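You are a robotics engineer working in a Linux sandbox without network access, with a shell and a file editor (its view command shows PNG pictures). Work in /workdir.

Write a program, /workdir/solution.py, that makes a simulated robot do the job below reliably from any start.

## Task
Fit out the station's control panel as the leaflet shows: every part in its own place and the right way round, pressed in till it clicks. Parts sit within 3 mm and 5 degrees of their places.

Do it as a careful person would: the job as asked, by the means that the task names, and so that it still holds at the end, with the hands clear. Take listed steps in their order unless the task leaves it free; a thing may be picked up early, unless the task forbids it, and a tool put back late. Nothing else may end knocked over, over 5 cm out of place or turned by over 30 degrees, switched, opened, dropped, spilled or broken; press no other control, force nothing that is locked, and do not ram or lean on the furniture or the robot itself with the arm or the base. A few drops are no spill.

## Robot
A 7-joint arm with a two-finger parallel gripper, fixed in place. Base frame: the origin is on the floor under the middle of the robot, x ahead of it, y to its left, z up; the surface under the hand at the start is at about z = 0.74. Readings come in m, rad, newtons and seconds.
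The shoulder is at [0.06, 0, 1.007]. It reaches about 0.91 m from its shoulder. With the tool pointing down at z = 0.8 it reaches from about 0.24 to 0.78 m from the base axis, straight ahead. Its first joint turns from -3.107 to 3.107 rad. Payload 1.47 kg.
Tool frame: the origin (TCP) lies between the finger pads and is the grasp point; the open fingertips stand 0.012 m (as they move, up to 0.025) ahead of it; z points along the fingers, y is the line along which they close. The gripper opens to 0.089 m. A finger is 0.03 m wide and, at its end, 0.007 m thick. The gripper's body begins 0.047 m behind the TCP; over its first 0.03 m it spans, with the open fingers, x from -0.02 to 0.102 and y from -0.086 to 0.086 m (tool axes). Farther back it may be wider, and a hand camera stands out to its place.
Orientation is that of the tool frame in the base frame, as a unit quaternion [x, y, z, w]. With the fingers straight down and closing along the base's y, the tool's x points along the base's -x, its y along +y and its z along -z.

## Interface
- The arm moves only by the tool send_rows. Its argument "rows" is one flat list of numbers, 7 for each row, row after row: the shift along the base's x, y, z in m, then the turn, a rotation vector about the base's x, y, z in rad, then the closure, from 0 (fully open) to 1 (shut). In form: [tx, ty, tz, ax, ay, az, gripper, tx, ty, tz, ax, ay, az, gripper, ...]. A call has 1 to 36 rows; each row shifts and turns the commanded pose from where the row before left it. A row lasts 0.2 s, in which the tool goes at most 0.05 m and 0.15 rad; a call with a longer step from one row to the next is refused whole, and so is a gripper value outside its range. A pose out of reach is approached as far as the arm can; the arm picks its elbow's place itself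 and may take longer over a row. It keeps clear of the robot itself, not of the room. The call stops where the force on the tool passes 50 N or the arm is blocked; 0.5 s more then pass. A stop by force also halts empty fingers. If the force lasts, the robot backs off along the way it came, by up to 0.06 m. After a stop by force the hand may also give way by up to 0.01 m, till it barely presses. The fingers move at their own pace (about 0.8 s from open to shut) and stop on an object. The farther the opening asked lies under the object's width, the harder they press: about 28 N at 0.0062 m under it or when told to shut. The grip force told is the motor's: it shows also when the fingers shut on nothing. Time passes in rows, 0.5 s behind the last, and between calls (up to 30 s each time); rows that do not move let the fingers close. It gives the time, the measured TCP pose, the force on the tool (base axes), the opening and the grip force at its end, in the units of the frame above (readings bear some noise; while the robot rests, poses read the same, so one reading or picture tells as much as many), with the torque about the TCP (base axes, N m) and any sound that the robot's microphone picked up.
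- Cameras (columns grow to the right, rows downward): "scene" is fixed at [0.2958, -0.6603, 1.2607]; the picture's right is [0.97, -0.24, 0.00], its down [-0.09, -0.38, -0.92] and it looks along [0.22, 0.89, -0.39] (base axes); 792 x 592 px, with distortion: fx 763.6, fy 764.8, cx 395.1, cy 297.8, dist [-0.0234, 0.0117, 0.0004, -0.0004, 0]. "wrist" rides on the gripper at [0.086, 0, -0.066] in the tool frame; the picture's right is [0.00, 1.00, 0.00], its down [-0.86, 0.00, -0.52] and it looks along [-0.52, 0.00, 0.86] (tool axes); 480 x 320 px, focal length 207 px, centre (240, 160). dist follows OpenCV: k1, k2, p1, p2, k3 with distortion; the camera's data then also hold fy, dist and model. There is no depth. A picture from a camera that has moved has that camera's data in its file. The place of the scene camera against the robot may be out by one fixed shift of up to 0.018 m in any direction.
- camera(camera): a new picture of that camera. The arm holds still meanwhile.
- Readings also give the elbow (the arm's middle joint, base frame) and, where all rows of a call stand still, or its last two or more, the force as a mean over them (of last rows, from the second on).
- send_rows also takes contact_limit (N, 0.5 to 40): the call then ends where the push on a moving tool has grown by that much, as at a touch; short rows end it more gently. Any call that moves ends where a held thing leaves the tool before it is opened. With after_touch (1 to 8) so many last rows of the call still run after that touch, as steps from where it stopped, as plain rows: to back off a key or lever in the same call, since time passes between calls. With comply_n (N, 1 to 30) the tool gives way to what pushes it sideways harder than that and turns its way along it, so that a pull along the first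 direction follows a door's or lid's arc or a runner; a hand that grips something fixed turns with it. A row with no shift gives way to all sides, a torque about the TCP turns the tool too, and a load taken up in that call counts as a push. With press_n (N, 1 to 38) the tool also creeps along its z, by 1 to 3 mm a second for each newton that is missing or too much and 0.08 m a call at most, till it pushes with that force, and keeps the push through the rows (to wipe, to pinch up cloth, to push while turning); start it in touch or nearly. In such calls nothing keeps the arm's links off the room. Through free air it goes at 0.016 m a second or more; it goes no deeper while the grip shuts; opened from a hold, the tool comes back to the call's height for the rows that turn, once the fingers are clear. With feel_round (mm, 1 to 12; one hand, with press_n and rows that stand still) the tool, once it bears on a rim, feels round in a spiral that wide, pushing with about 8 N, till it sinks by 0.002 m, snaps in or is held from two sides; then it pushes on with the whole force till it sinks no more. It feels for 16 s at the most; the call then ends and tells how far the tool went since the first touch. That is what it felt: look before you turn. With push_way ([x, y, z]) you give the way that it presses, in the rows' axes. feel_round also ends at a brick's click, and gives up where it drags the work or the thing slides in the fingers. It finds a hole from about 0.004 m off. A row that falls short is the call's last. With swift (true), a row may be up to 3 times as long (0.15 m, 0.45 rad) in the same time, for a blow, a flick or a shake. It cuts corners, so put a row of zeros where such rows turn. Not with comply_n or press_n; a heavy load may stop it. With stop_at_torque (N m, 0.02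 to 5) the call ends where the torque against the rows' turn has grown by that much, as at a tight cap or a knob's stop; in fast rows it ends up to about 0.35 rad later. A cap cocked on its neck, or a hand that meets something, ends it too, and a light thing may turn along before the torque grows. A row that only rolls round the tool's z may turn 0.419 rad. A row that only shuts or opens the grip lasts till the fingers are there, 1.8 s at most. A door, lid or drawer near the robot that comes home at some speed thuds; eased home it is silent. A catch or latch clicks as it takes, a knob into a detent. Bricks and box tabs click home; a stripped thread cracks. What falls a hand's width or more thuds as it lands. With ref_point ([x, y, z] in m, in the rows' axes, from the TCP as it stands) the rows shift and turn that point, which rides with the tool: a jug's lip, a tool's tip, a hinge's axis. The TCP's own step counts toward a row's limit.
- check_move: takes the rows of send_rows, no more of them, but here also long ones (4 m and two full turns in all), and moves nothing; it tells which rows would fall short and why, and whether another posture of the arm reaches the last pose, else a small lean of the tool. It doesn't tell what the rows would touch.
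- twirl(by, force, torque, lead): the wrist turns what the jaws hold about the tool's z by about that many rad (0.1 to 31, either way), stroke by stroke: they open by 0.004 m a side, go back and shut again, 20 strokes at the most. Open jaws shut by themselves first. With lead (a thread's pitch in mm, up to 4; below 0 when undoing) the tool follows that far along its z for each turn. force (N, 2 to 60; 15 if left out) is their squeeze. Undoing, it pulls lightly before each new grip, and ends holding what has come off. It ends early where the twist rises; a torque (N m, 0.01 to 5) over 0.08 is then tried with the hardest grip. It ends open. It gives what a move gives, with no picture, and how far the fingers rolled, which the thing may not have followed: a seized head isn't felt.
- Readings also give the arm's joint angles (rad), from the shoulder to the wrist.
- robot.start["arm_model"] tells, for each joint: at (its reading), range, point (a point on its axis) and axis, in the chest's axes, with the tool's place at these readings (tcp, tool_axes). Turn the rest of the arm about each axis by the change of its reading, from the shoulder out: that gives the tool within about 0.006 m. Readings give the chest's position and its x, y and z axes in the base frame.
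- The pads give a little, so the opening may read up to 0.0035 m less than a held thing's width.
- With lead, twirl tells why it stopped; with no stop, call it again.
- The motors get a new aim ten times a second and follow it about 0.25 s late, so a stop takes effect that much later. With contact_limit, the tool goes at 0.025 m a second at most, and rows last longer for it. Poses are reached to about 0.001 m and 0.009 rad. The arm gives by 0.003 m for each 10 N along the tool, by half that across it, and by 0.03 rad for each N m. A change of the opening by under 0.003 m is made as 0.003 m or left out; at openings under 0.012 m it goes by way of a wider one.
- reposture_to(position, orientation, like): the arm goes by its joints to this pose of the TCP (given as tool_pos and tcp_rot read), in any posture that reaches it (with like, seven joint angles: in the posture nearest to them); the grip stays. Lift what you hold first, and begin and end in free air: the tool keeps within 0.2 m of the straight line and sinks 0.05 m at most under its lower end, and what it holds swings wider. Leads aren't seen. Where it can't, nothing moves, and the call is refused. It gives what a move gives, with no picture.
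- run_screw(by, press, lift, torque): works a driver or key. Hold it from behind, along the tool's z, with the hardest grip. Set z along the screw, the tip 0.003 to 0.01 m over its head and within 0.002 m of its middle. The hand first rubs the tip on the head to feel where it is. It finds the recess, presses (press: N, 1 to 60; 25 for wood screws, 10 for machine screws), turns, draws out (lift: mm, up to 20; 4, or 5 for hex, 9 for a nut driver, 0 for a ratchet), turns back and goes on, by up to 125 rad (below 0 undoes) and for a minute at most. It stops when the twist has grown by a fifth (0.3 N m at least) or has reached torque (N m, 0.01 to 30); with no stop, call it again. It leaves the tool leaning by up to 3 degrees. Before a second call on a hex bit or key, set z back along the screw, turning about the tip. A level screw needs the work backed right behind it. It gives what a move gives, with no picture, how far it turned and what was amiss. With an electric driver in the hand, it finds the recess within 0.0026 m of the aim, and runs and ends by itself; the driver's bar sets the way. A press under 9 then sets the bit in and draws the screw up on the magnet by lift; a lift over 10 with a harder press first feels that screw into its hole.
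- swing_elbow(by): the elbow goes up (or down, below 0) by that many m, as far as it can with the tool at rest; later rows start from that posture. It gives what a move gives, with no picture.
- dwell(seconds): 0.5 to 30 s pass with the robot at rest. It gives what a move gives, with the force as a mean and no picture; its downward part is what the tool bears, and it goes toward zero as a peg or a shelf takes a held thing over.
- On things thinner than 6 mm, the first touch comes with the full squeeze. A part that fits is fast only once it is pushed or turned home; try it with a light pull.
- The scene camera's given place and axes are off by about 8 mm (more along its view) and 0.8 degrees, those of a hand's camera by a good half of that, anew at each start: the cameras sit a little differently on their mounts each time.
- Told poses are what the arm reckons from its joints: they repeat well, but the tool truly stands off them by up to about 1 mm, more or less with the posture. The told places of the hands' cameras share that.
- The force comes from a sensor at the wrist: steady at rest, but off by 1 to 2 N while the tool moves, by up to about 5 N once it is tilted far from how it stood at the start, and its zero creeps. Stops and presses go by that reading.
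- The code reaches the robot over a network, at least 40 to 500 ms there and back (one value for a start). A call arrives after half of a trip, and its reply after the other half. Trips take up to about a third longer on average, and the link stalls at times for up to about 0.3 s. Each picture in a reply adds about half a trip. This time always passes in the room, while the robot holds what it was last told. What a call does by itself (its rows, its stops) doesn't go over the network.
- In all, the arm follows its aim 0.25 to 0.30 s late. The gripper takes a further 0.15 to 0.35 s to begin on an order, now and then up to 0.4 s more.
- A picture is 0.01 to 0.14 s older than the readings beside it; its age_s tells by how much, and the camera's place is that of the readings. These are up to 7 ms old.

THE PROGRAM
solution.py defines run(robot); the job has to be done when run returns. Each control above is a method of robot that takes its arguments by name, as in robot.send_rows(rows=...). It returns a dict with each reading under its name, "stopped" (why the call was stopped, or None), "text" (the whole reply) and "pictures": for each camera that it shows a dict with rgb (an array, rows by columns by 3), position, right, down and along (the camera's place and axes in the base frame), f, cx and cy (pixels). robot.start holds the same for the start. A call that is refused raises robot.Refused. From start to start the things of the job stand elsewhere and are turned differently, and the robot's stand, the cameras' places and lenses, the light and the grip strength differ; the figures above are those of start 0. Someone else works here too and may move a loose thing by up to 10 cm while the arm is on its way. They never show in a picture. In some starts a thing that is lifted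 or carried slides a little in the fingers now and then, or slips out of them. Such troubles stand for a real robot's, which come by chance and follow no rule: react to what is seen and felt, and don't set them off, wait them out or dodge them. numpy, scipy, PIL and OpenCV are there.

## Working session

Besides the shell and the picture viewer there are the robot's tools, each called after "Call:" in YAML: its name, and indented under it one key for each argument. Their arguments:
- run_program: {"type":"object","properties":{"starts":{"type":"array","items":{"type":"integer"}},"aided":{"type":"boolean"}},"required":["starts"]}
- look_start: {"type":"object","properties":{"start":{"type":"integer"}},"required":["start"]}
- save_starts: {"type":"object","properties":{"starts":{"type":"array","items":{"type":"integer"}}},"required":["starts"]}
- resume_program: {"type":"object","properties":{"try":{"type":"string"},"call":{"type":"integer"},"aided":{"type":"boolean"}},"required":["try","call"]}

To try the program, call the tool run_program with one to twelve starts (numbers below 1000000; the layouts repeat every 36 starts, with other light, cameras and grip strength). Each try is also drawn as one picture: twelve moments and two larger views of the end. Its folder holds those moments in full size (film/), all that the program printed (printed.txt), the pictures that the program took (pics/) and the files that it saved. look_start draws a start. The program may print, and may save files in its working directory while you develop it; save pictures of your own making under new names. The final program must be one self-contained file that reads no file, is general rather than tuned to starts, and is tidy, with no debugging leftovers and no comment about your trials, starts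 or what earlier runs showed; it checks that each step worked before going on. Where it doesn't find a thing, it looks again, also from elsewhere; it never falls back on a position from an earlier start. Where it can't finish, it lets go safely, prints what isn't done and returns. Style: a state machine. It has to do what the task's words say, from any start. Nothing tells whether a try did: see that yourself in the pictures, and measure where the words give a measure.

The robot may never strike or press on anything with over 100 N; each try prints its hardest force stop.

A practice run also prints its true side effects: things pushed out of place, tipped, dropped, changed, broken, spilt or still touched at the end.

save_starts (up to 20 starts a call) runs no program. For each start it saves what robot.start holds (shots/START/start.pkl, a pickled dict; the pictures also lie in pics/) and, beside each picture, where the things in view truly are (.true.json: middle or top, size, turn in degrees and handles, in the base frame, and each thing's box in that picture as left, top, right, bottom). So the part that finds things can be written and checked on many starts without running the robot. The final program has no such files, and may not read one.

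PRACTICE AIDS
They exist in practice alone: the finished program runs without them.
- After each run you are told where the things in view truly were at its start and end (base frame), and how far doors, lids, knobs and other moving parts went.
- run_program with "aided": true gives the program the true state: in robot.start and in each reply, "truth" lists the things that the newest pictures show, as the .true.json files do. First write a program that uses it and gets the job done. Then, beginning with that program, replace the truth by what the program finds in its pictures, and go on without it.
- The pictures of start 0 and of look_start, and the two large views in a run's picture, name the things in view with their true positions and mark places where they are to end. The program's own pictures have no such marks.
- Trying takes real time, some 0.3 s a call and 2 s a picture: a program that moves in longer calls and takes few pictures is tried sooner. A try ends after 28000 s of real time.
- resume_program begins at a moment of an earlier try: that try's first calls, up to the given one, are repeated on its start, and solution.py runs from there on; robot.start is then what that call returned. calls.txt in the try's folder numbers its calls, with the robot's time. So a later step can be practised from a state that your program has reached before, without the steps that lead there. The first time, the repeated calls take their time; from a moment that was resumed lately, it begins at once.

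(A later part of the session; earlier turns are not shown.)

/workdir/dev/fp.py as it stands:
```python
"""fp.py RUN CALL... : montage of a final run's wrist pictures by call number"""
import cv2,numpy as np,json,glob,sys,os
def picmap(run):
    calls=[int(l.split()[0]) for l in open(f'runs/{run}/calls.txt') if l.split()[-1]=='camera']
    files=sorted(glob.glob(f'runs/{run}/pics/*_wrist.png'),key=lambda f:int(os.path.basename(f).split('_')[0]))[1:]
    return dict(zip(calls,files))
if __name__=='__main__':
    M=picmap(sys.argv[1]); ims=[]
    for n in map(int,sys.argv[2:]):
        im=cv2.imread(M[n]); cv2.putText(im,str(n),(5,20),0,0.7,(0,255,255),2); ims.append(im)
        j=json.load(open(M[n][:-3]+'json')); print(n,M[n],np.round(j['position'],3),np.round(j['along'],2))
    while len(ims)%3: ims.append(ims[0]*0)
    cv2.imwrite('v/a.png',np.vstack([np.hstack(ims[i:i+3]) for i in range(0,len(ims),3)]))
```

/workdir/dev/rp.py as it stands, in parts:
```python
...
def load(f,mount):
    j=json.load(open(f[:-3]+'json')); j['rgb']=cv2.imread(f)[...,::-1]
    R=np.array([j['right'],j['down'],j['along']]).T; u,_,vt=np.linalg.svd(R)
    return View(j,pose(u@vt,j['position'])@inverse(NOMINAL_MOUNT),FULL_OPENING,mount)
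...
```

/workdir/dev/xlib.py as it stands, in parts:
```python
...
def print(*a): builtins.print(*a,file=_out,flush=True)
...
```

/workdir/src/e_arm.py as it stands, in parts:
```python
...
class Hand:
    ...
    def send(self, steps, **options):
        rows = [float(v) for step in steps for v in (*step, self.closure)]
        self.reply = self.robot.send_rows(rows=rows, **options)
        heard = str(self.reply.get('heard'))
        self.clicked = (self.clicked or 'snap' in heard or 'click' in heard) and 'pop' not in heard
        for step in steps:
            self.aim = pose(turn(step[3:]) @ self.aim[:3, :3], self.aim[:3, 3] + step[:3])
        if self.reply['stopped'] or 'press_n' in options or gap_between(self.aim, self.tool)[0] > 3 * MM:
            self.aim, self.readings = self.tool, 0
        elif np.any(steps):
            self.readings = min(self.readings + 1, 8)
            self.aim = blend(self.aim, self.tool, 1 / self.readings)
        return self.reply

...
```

View /workdir/v/a.png

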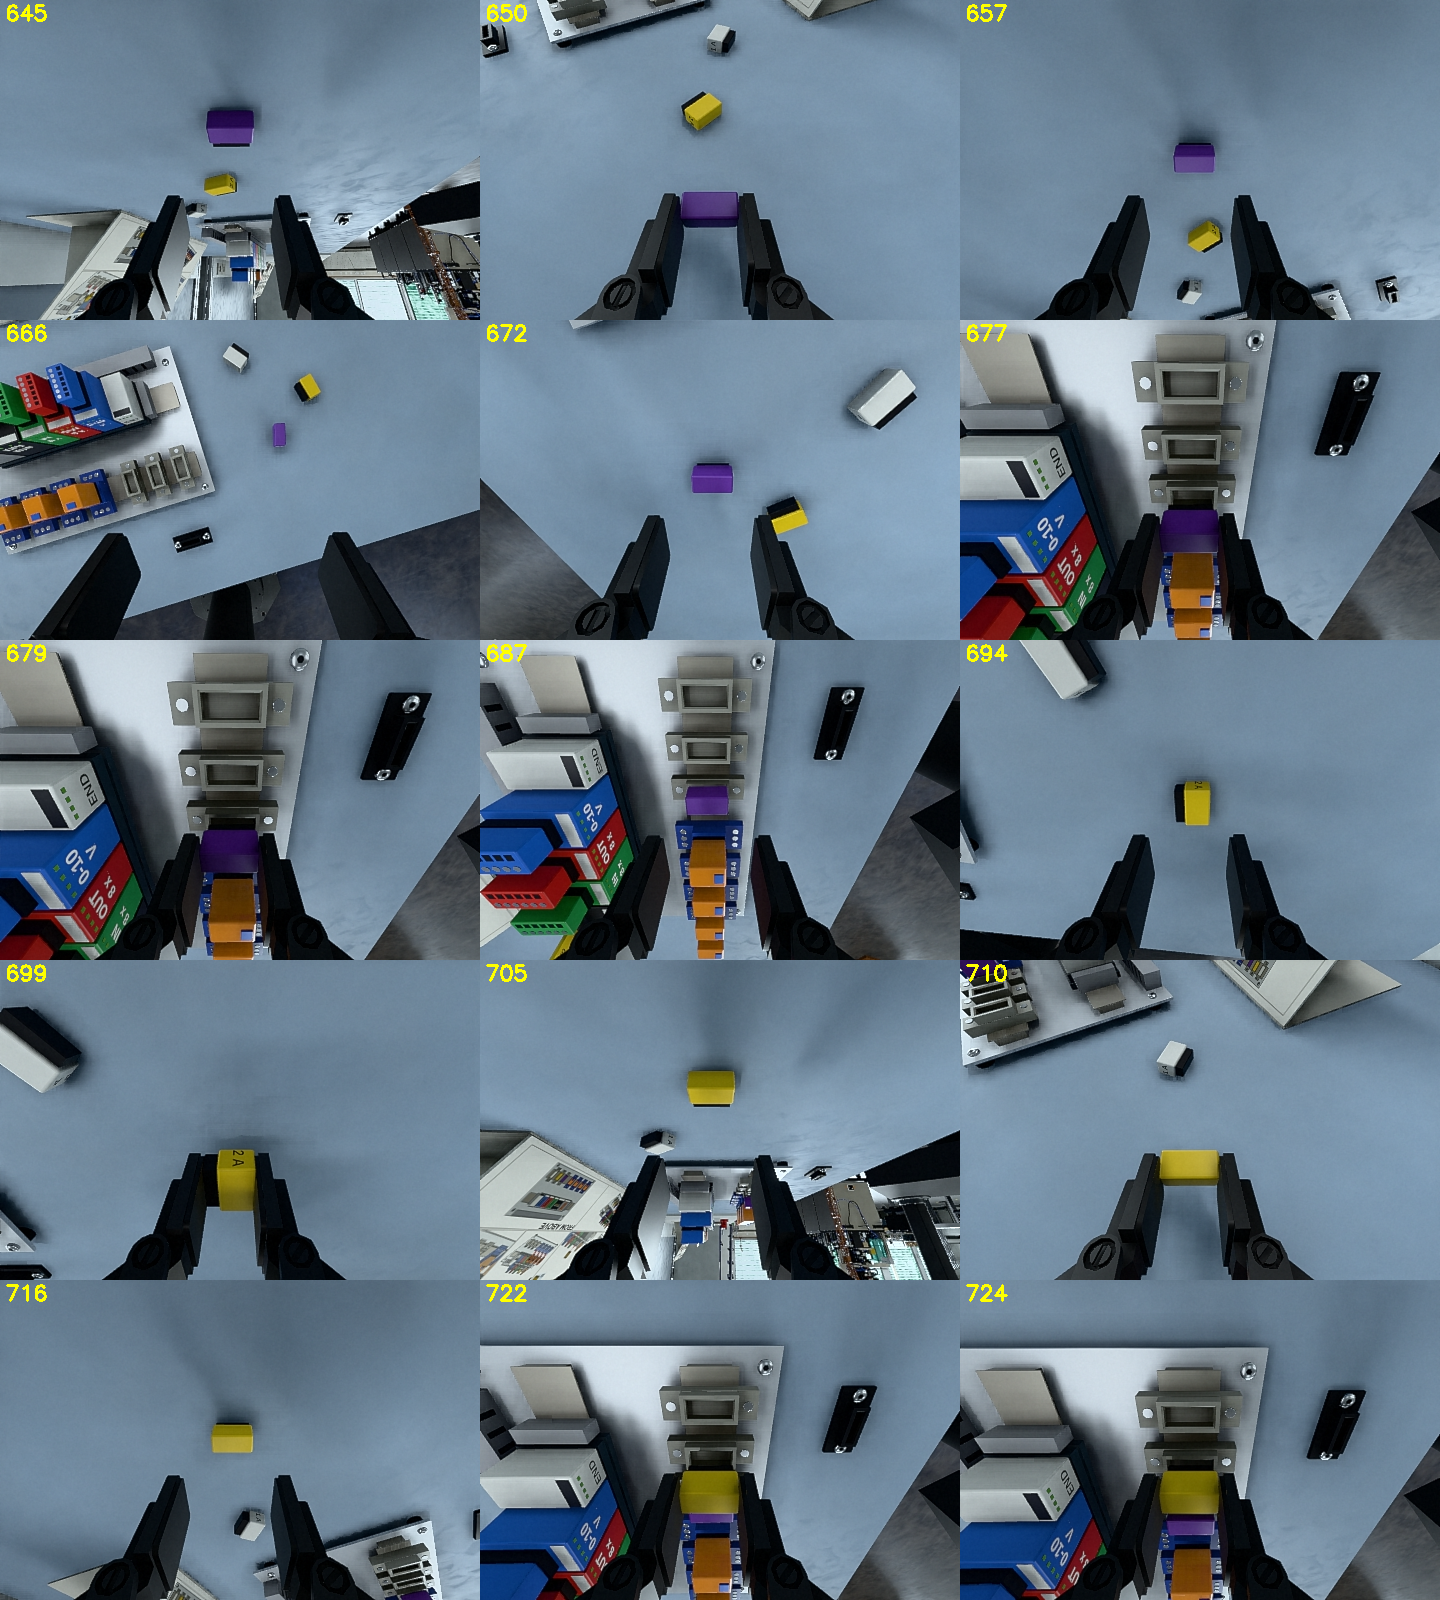

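```bash
cd /workdir && rm -f v/a.png; python - <<'E'
import sys; sys.path.insert(0,'dev')
from fp import *
M=picmap('033_start117'); ims=[]
for n,(x,y) in ((650,(222,112)),(694,(235,163)),(645,(222,184)),(657,(245,237)),(650,(240,40)),(710,(215,100)),(716,(250,244)),(705,(180,182))):
    im=cv2.imread(M[n]); c=cv2.getRectSubPix(im,(60,60),(x,y)); c=cv2.resize(c,None,fx=6,fy=6,interpolation=cv2.INTER_CUBIC); cv2.putText(c,str(n),(5,20),0,0.7,(0,255,255),2); ims.append(c)
cv2.imwrite('v/a.png',np.vstack([np.hstack(ims[:4]),np.hstack(ims[4:])]))
E
```

```text
(no output)
```

View /workdir/v/a.png

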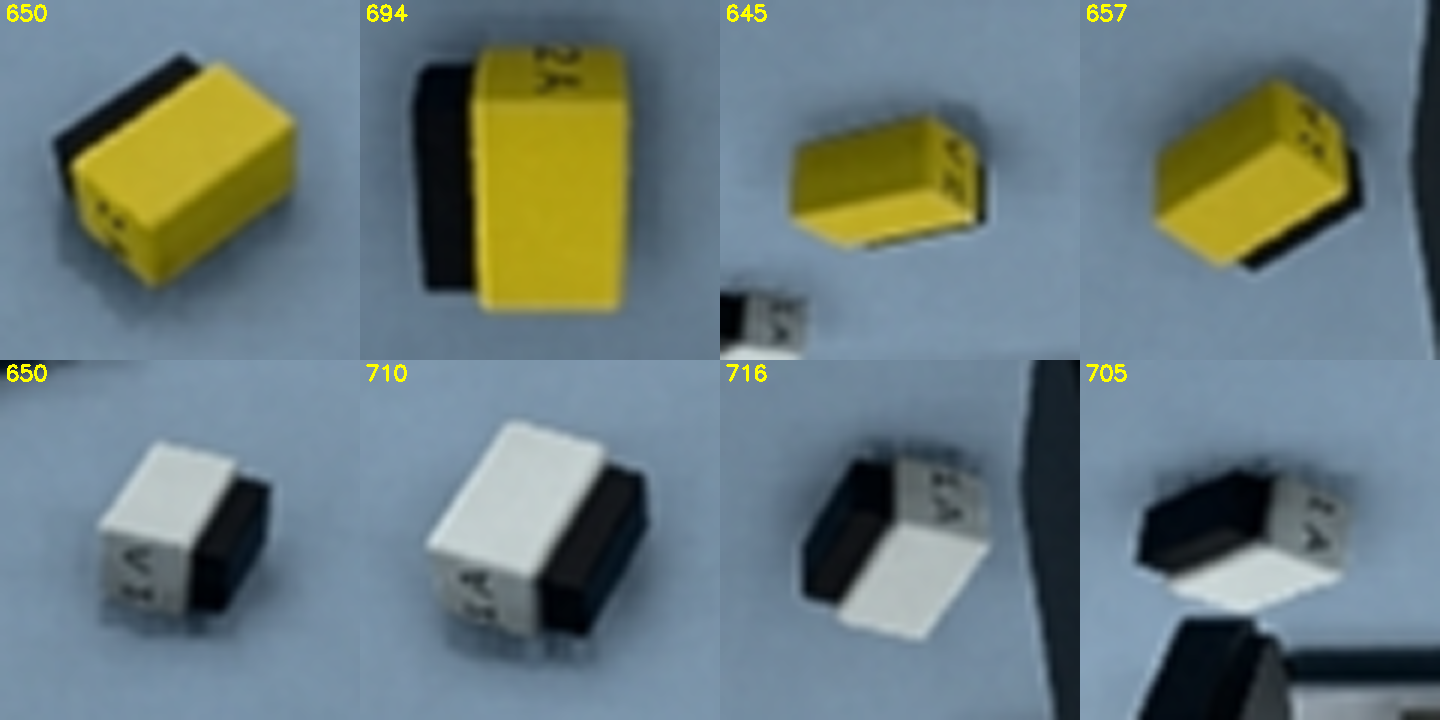

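```bash
cd /workdir && cat > dev/last.py <<'E'
import sys; sys.path.insert(0,'dev')
from fp import *
ims=[]
for d in sorted(glob.glob(f'runs/{sys.argv[1]}_*')):
    run=os.path.basename(d); M=picmap(run); im=cv2.imread(M[max(M)])
    c=cv2.resize(im[60:280,130:350],None,fx=1.6,fy=1.6,interpolation=cv2.INTER_CUBIC); cv2.putText(c,run[4:],(5,20),0,0.7,(0,255,255),2); ims.append(c)
while len(ims)%4: ims.append(ims[0]*0)
cv2.imwrite('v/a.png',np.vstack([np.hstack(ims[i:i+4]) for i in range(0,len(ims),4)]))
E
rm -f v/a.png; python dev/last.py 033; ls runs/033_start117/film; cat runs/033_start117/printed.txt; grep -v -E "^[0-9]+ [0-9.]+ s [a-z_]+$" runs/033_start117/calls.txt | head
```

```text
00_0s.png
01_42s.png
02_92s.png
03_150s.png
04_243s.png
05_337s.png
06_537s.png
07_745s.png
08_918s.png
09_1075s.png
10_1326s.png
11_1526s.png
The panel is fitted out.
```

View /workdir/v/a.png

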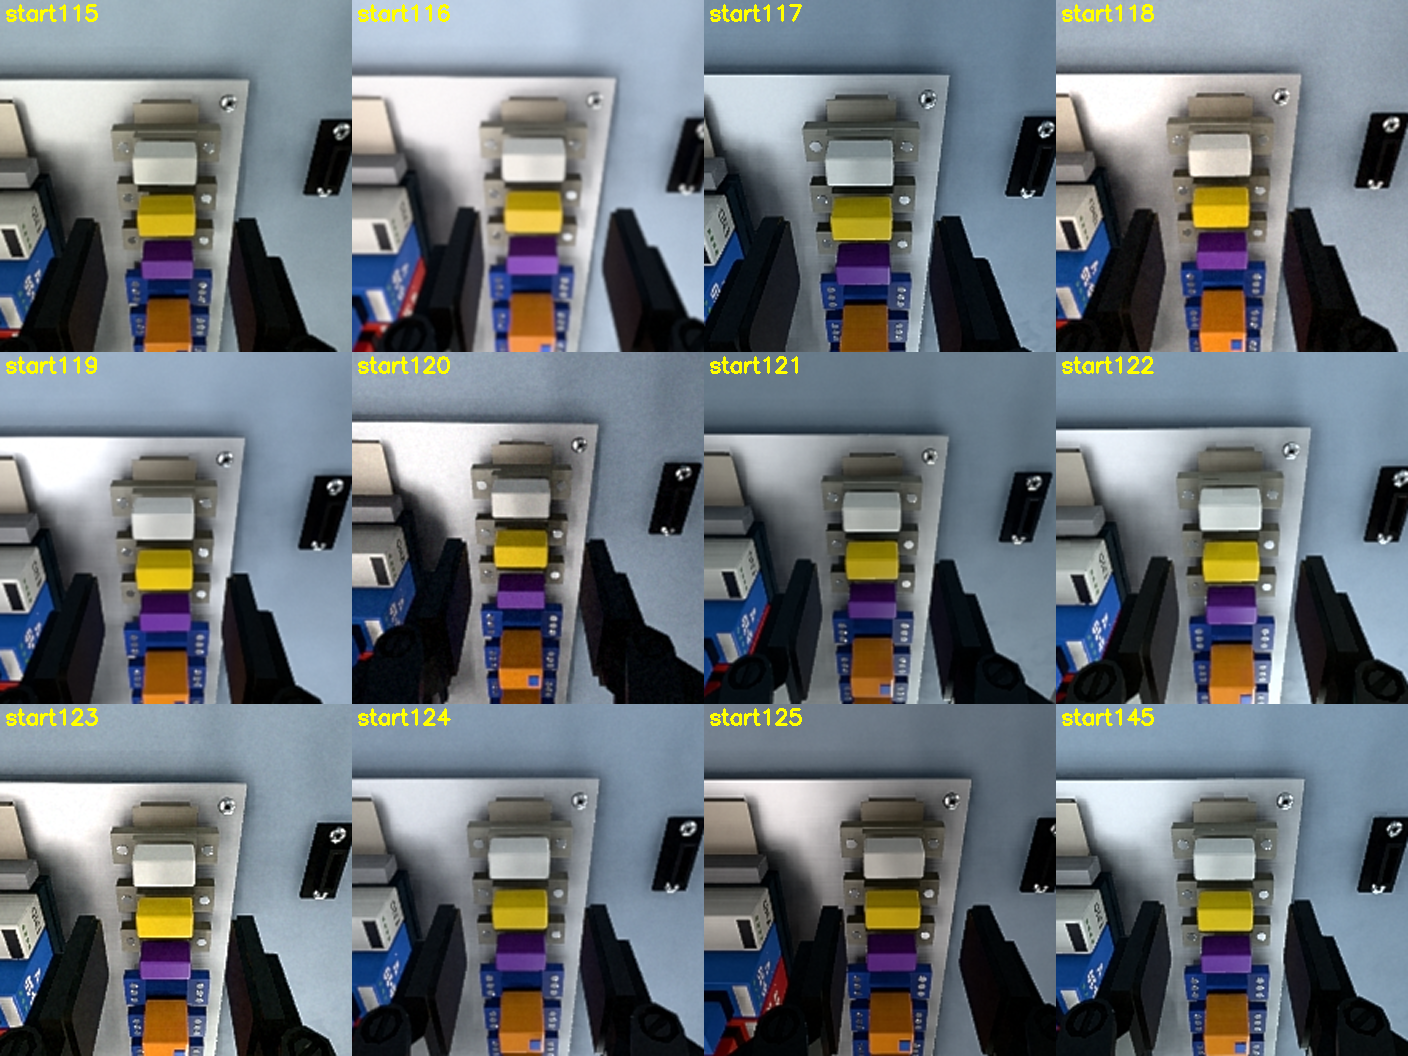

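```bash
cd /workdir && cat > dev/episodes.py <<'E'
import sys; sys.path.insert(0,'dev')
from fp import *
out=[]
for d in sorted(glob.glob(f'runs/{sys.argv[1]}_*')):
    run=os.path.basename(d); M=picmap(run); K=sorted(M)
    calls={int(l.split()[0]):l.split()[-1] for l in open(f'{d}/calls.txt')}
    z=[json.load(open(M[k][:-3]+'json'))['position'][2] for k in K]
    first=next(i for i in range(12,len(K)) if z[i]<0.935 and calls.get(K[i]+1)==calls.get(K[i]+2)=='send_rows' or (i>13 and z[i]<0.9))
    eps=[]
    for i in range(first+1,len(K)):
        if z[i]>1.0 and z[i-1]<=1.0:
            between=[calls[c] for c in range(K[i-1]+1,K[i]) if calls[c]=='send_rows']
            eps.append((K[i-1],K[i],len(between)))
    print(run,len(K),eps); out+=[(run,e) for e in eps]
if len(sys.argv)>2:
    a,b=int(sys.argv[2]),int(sys.argv[3]); ims=[]
    for run,(p,q,n) in out[a:b]:
        M=picmap(run); pair=np.hstack([cv2.resize(cv2.imread(M[k]),None,fx=.55,fy=.55,interpolation=cv2.INTER_AREA) for k in (p,q)])
        cv2.putText(pair,f'{run[9:]} {p}-{q} n={n}',(3,14),0,0.5,(0,255,255),2); ims.append(cv2.copyMakeBorder(pair,2,2,4,4,0))
    while len(ims)%3: ims.append(ims[0]*0)
    cv2.imwrite('v/a.png',np.vstack([np.hstack(ims[i:i+3]) for i in range(0,len(ims),3)]))
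E
rm -f v/a.png; python dev/episodes.py 033 0 24
```

```text
033_start115 133 [(322, 329, 6)]
033_start116 140 [(83, 85, 1)]
033_start117 167 [(125, 135, 7), (657, 666, 7)]
033_start118 165 [(457, 466, 7), (658, 671, 7), (761, 769, 6)]
033_start119 136 []
033_start120 184 [(253, 255, 1), (331, 339, 7), (373, 381, 7), (461, 469, 7)]
033_start121 178 [(43, 51, 7), (515, 524, 7), (530, 538, 7), (666, 674, 7)]
033_start122 141 [(371, 380, 7)]
033_start123 132 []
033_start124 145 [(411, 420, 7), (527, 535, 7)]
033_start125 163 [(46, 54, 7), (169, 177, 7), (585, 593, 7), (599, 607, 7)]
033_start145 165 [(67, 69, 1), (254, 262, 7), (414, 421, 6)]
```

View /workdir/v/a.png

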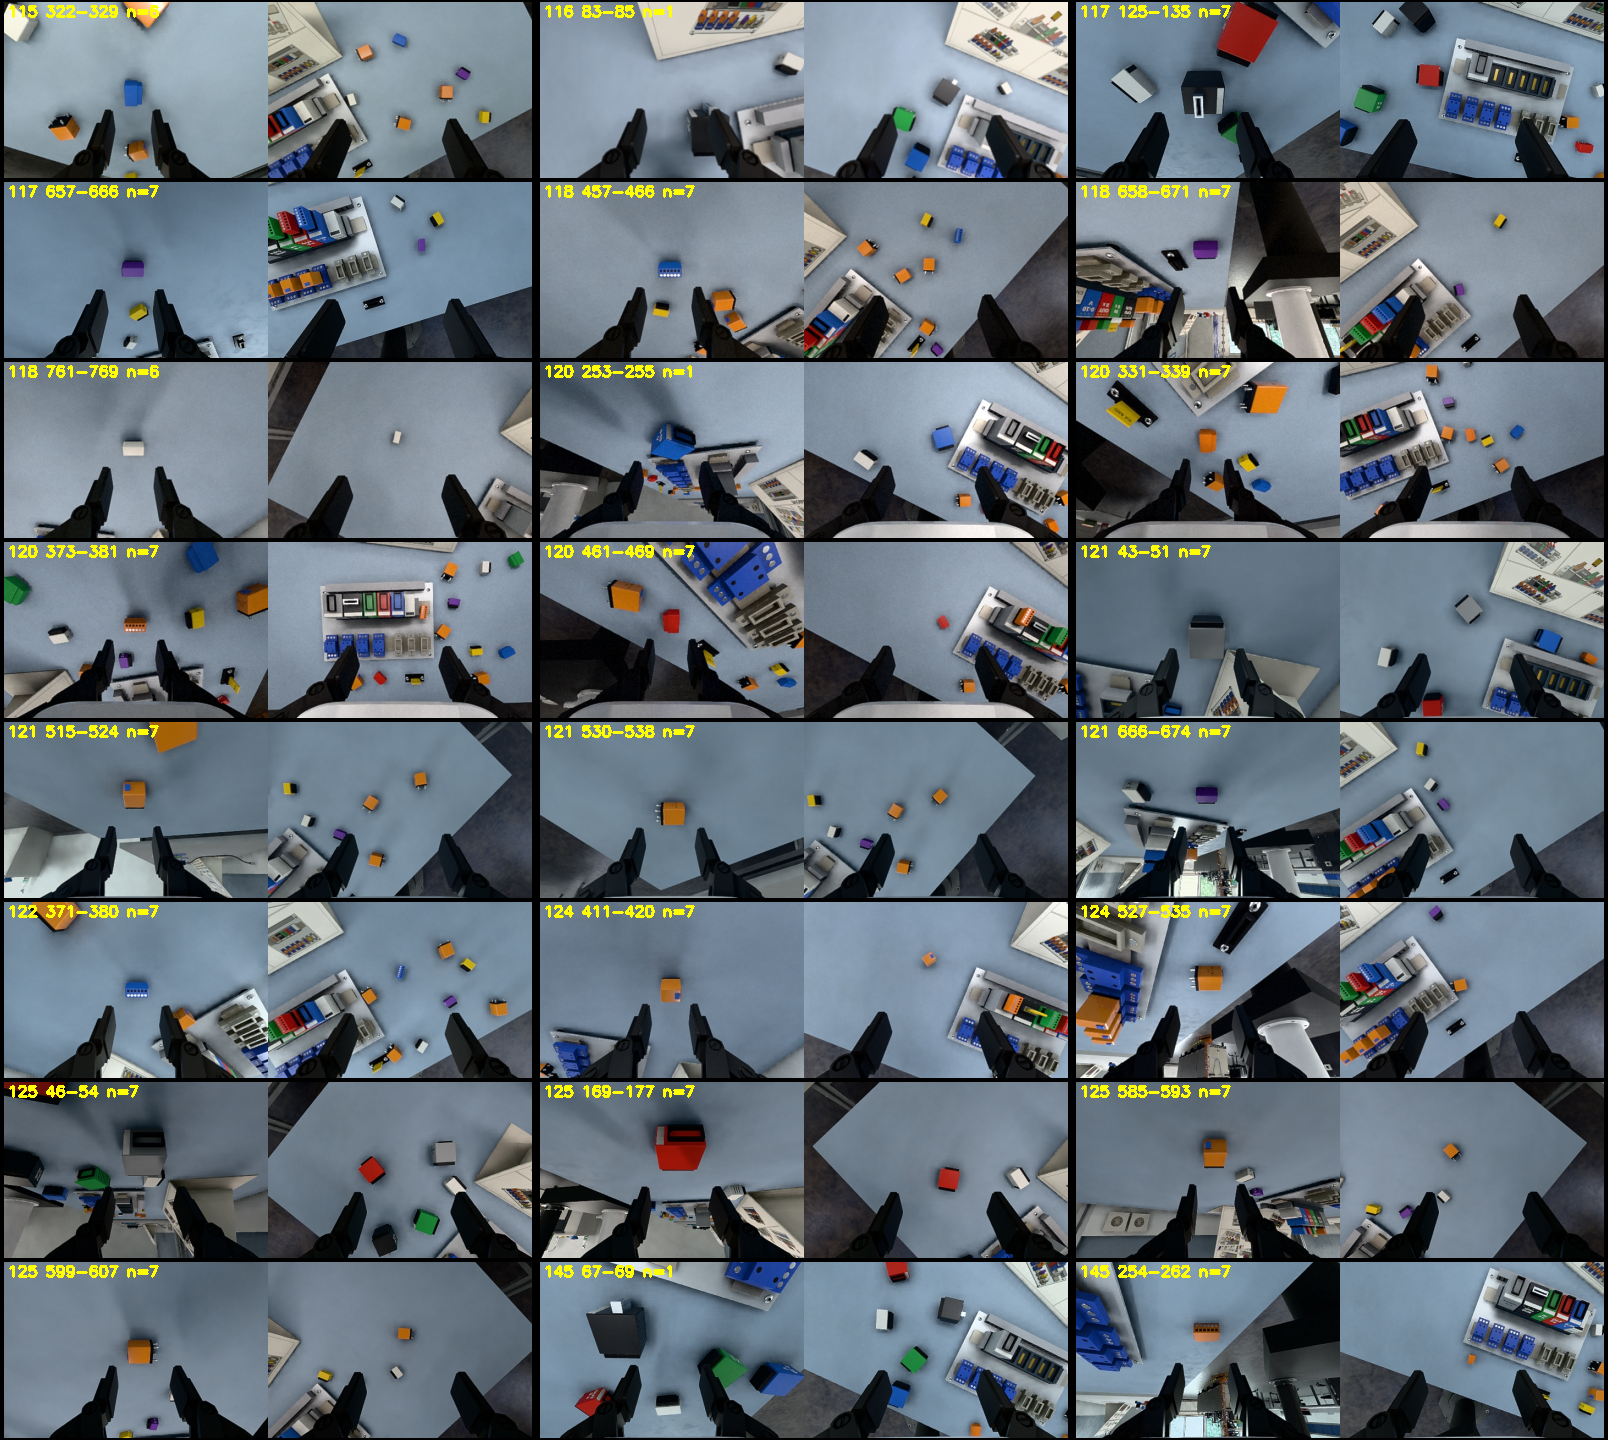

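```bash
cd /workdir && cmp solution.py dev/final_v3.py
```

```text
(no output)
```

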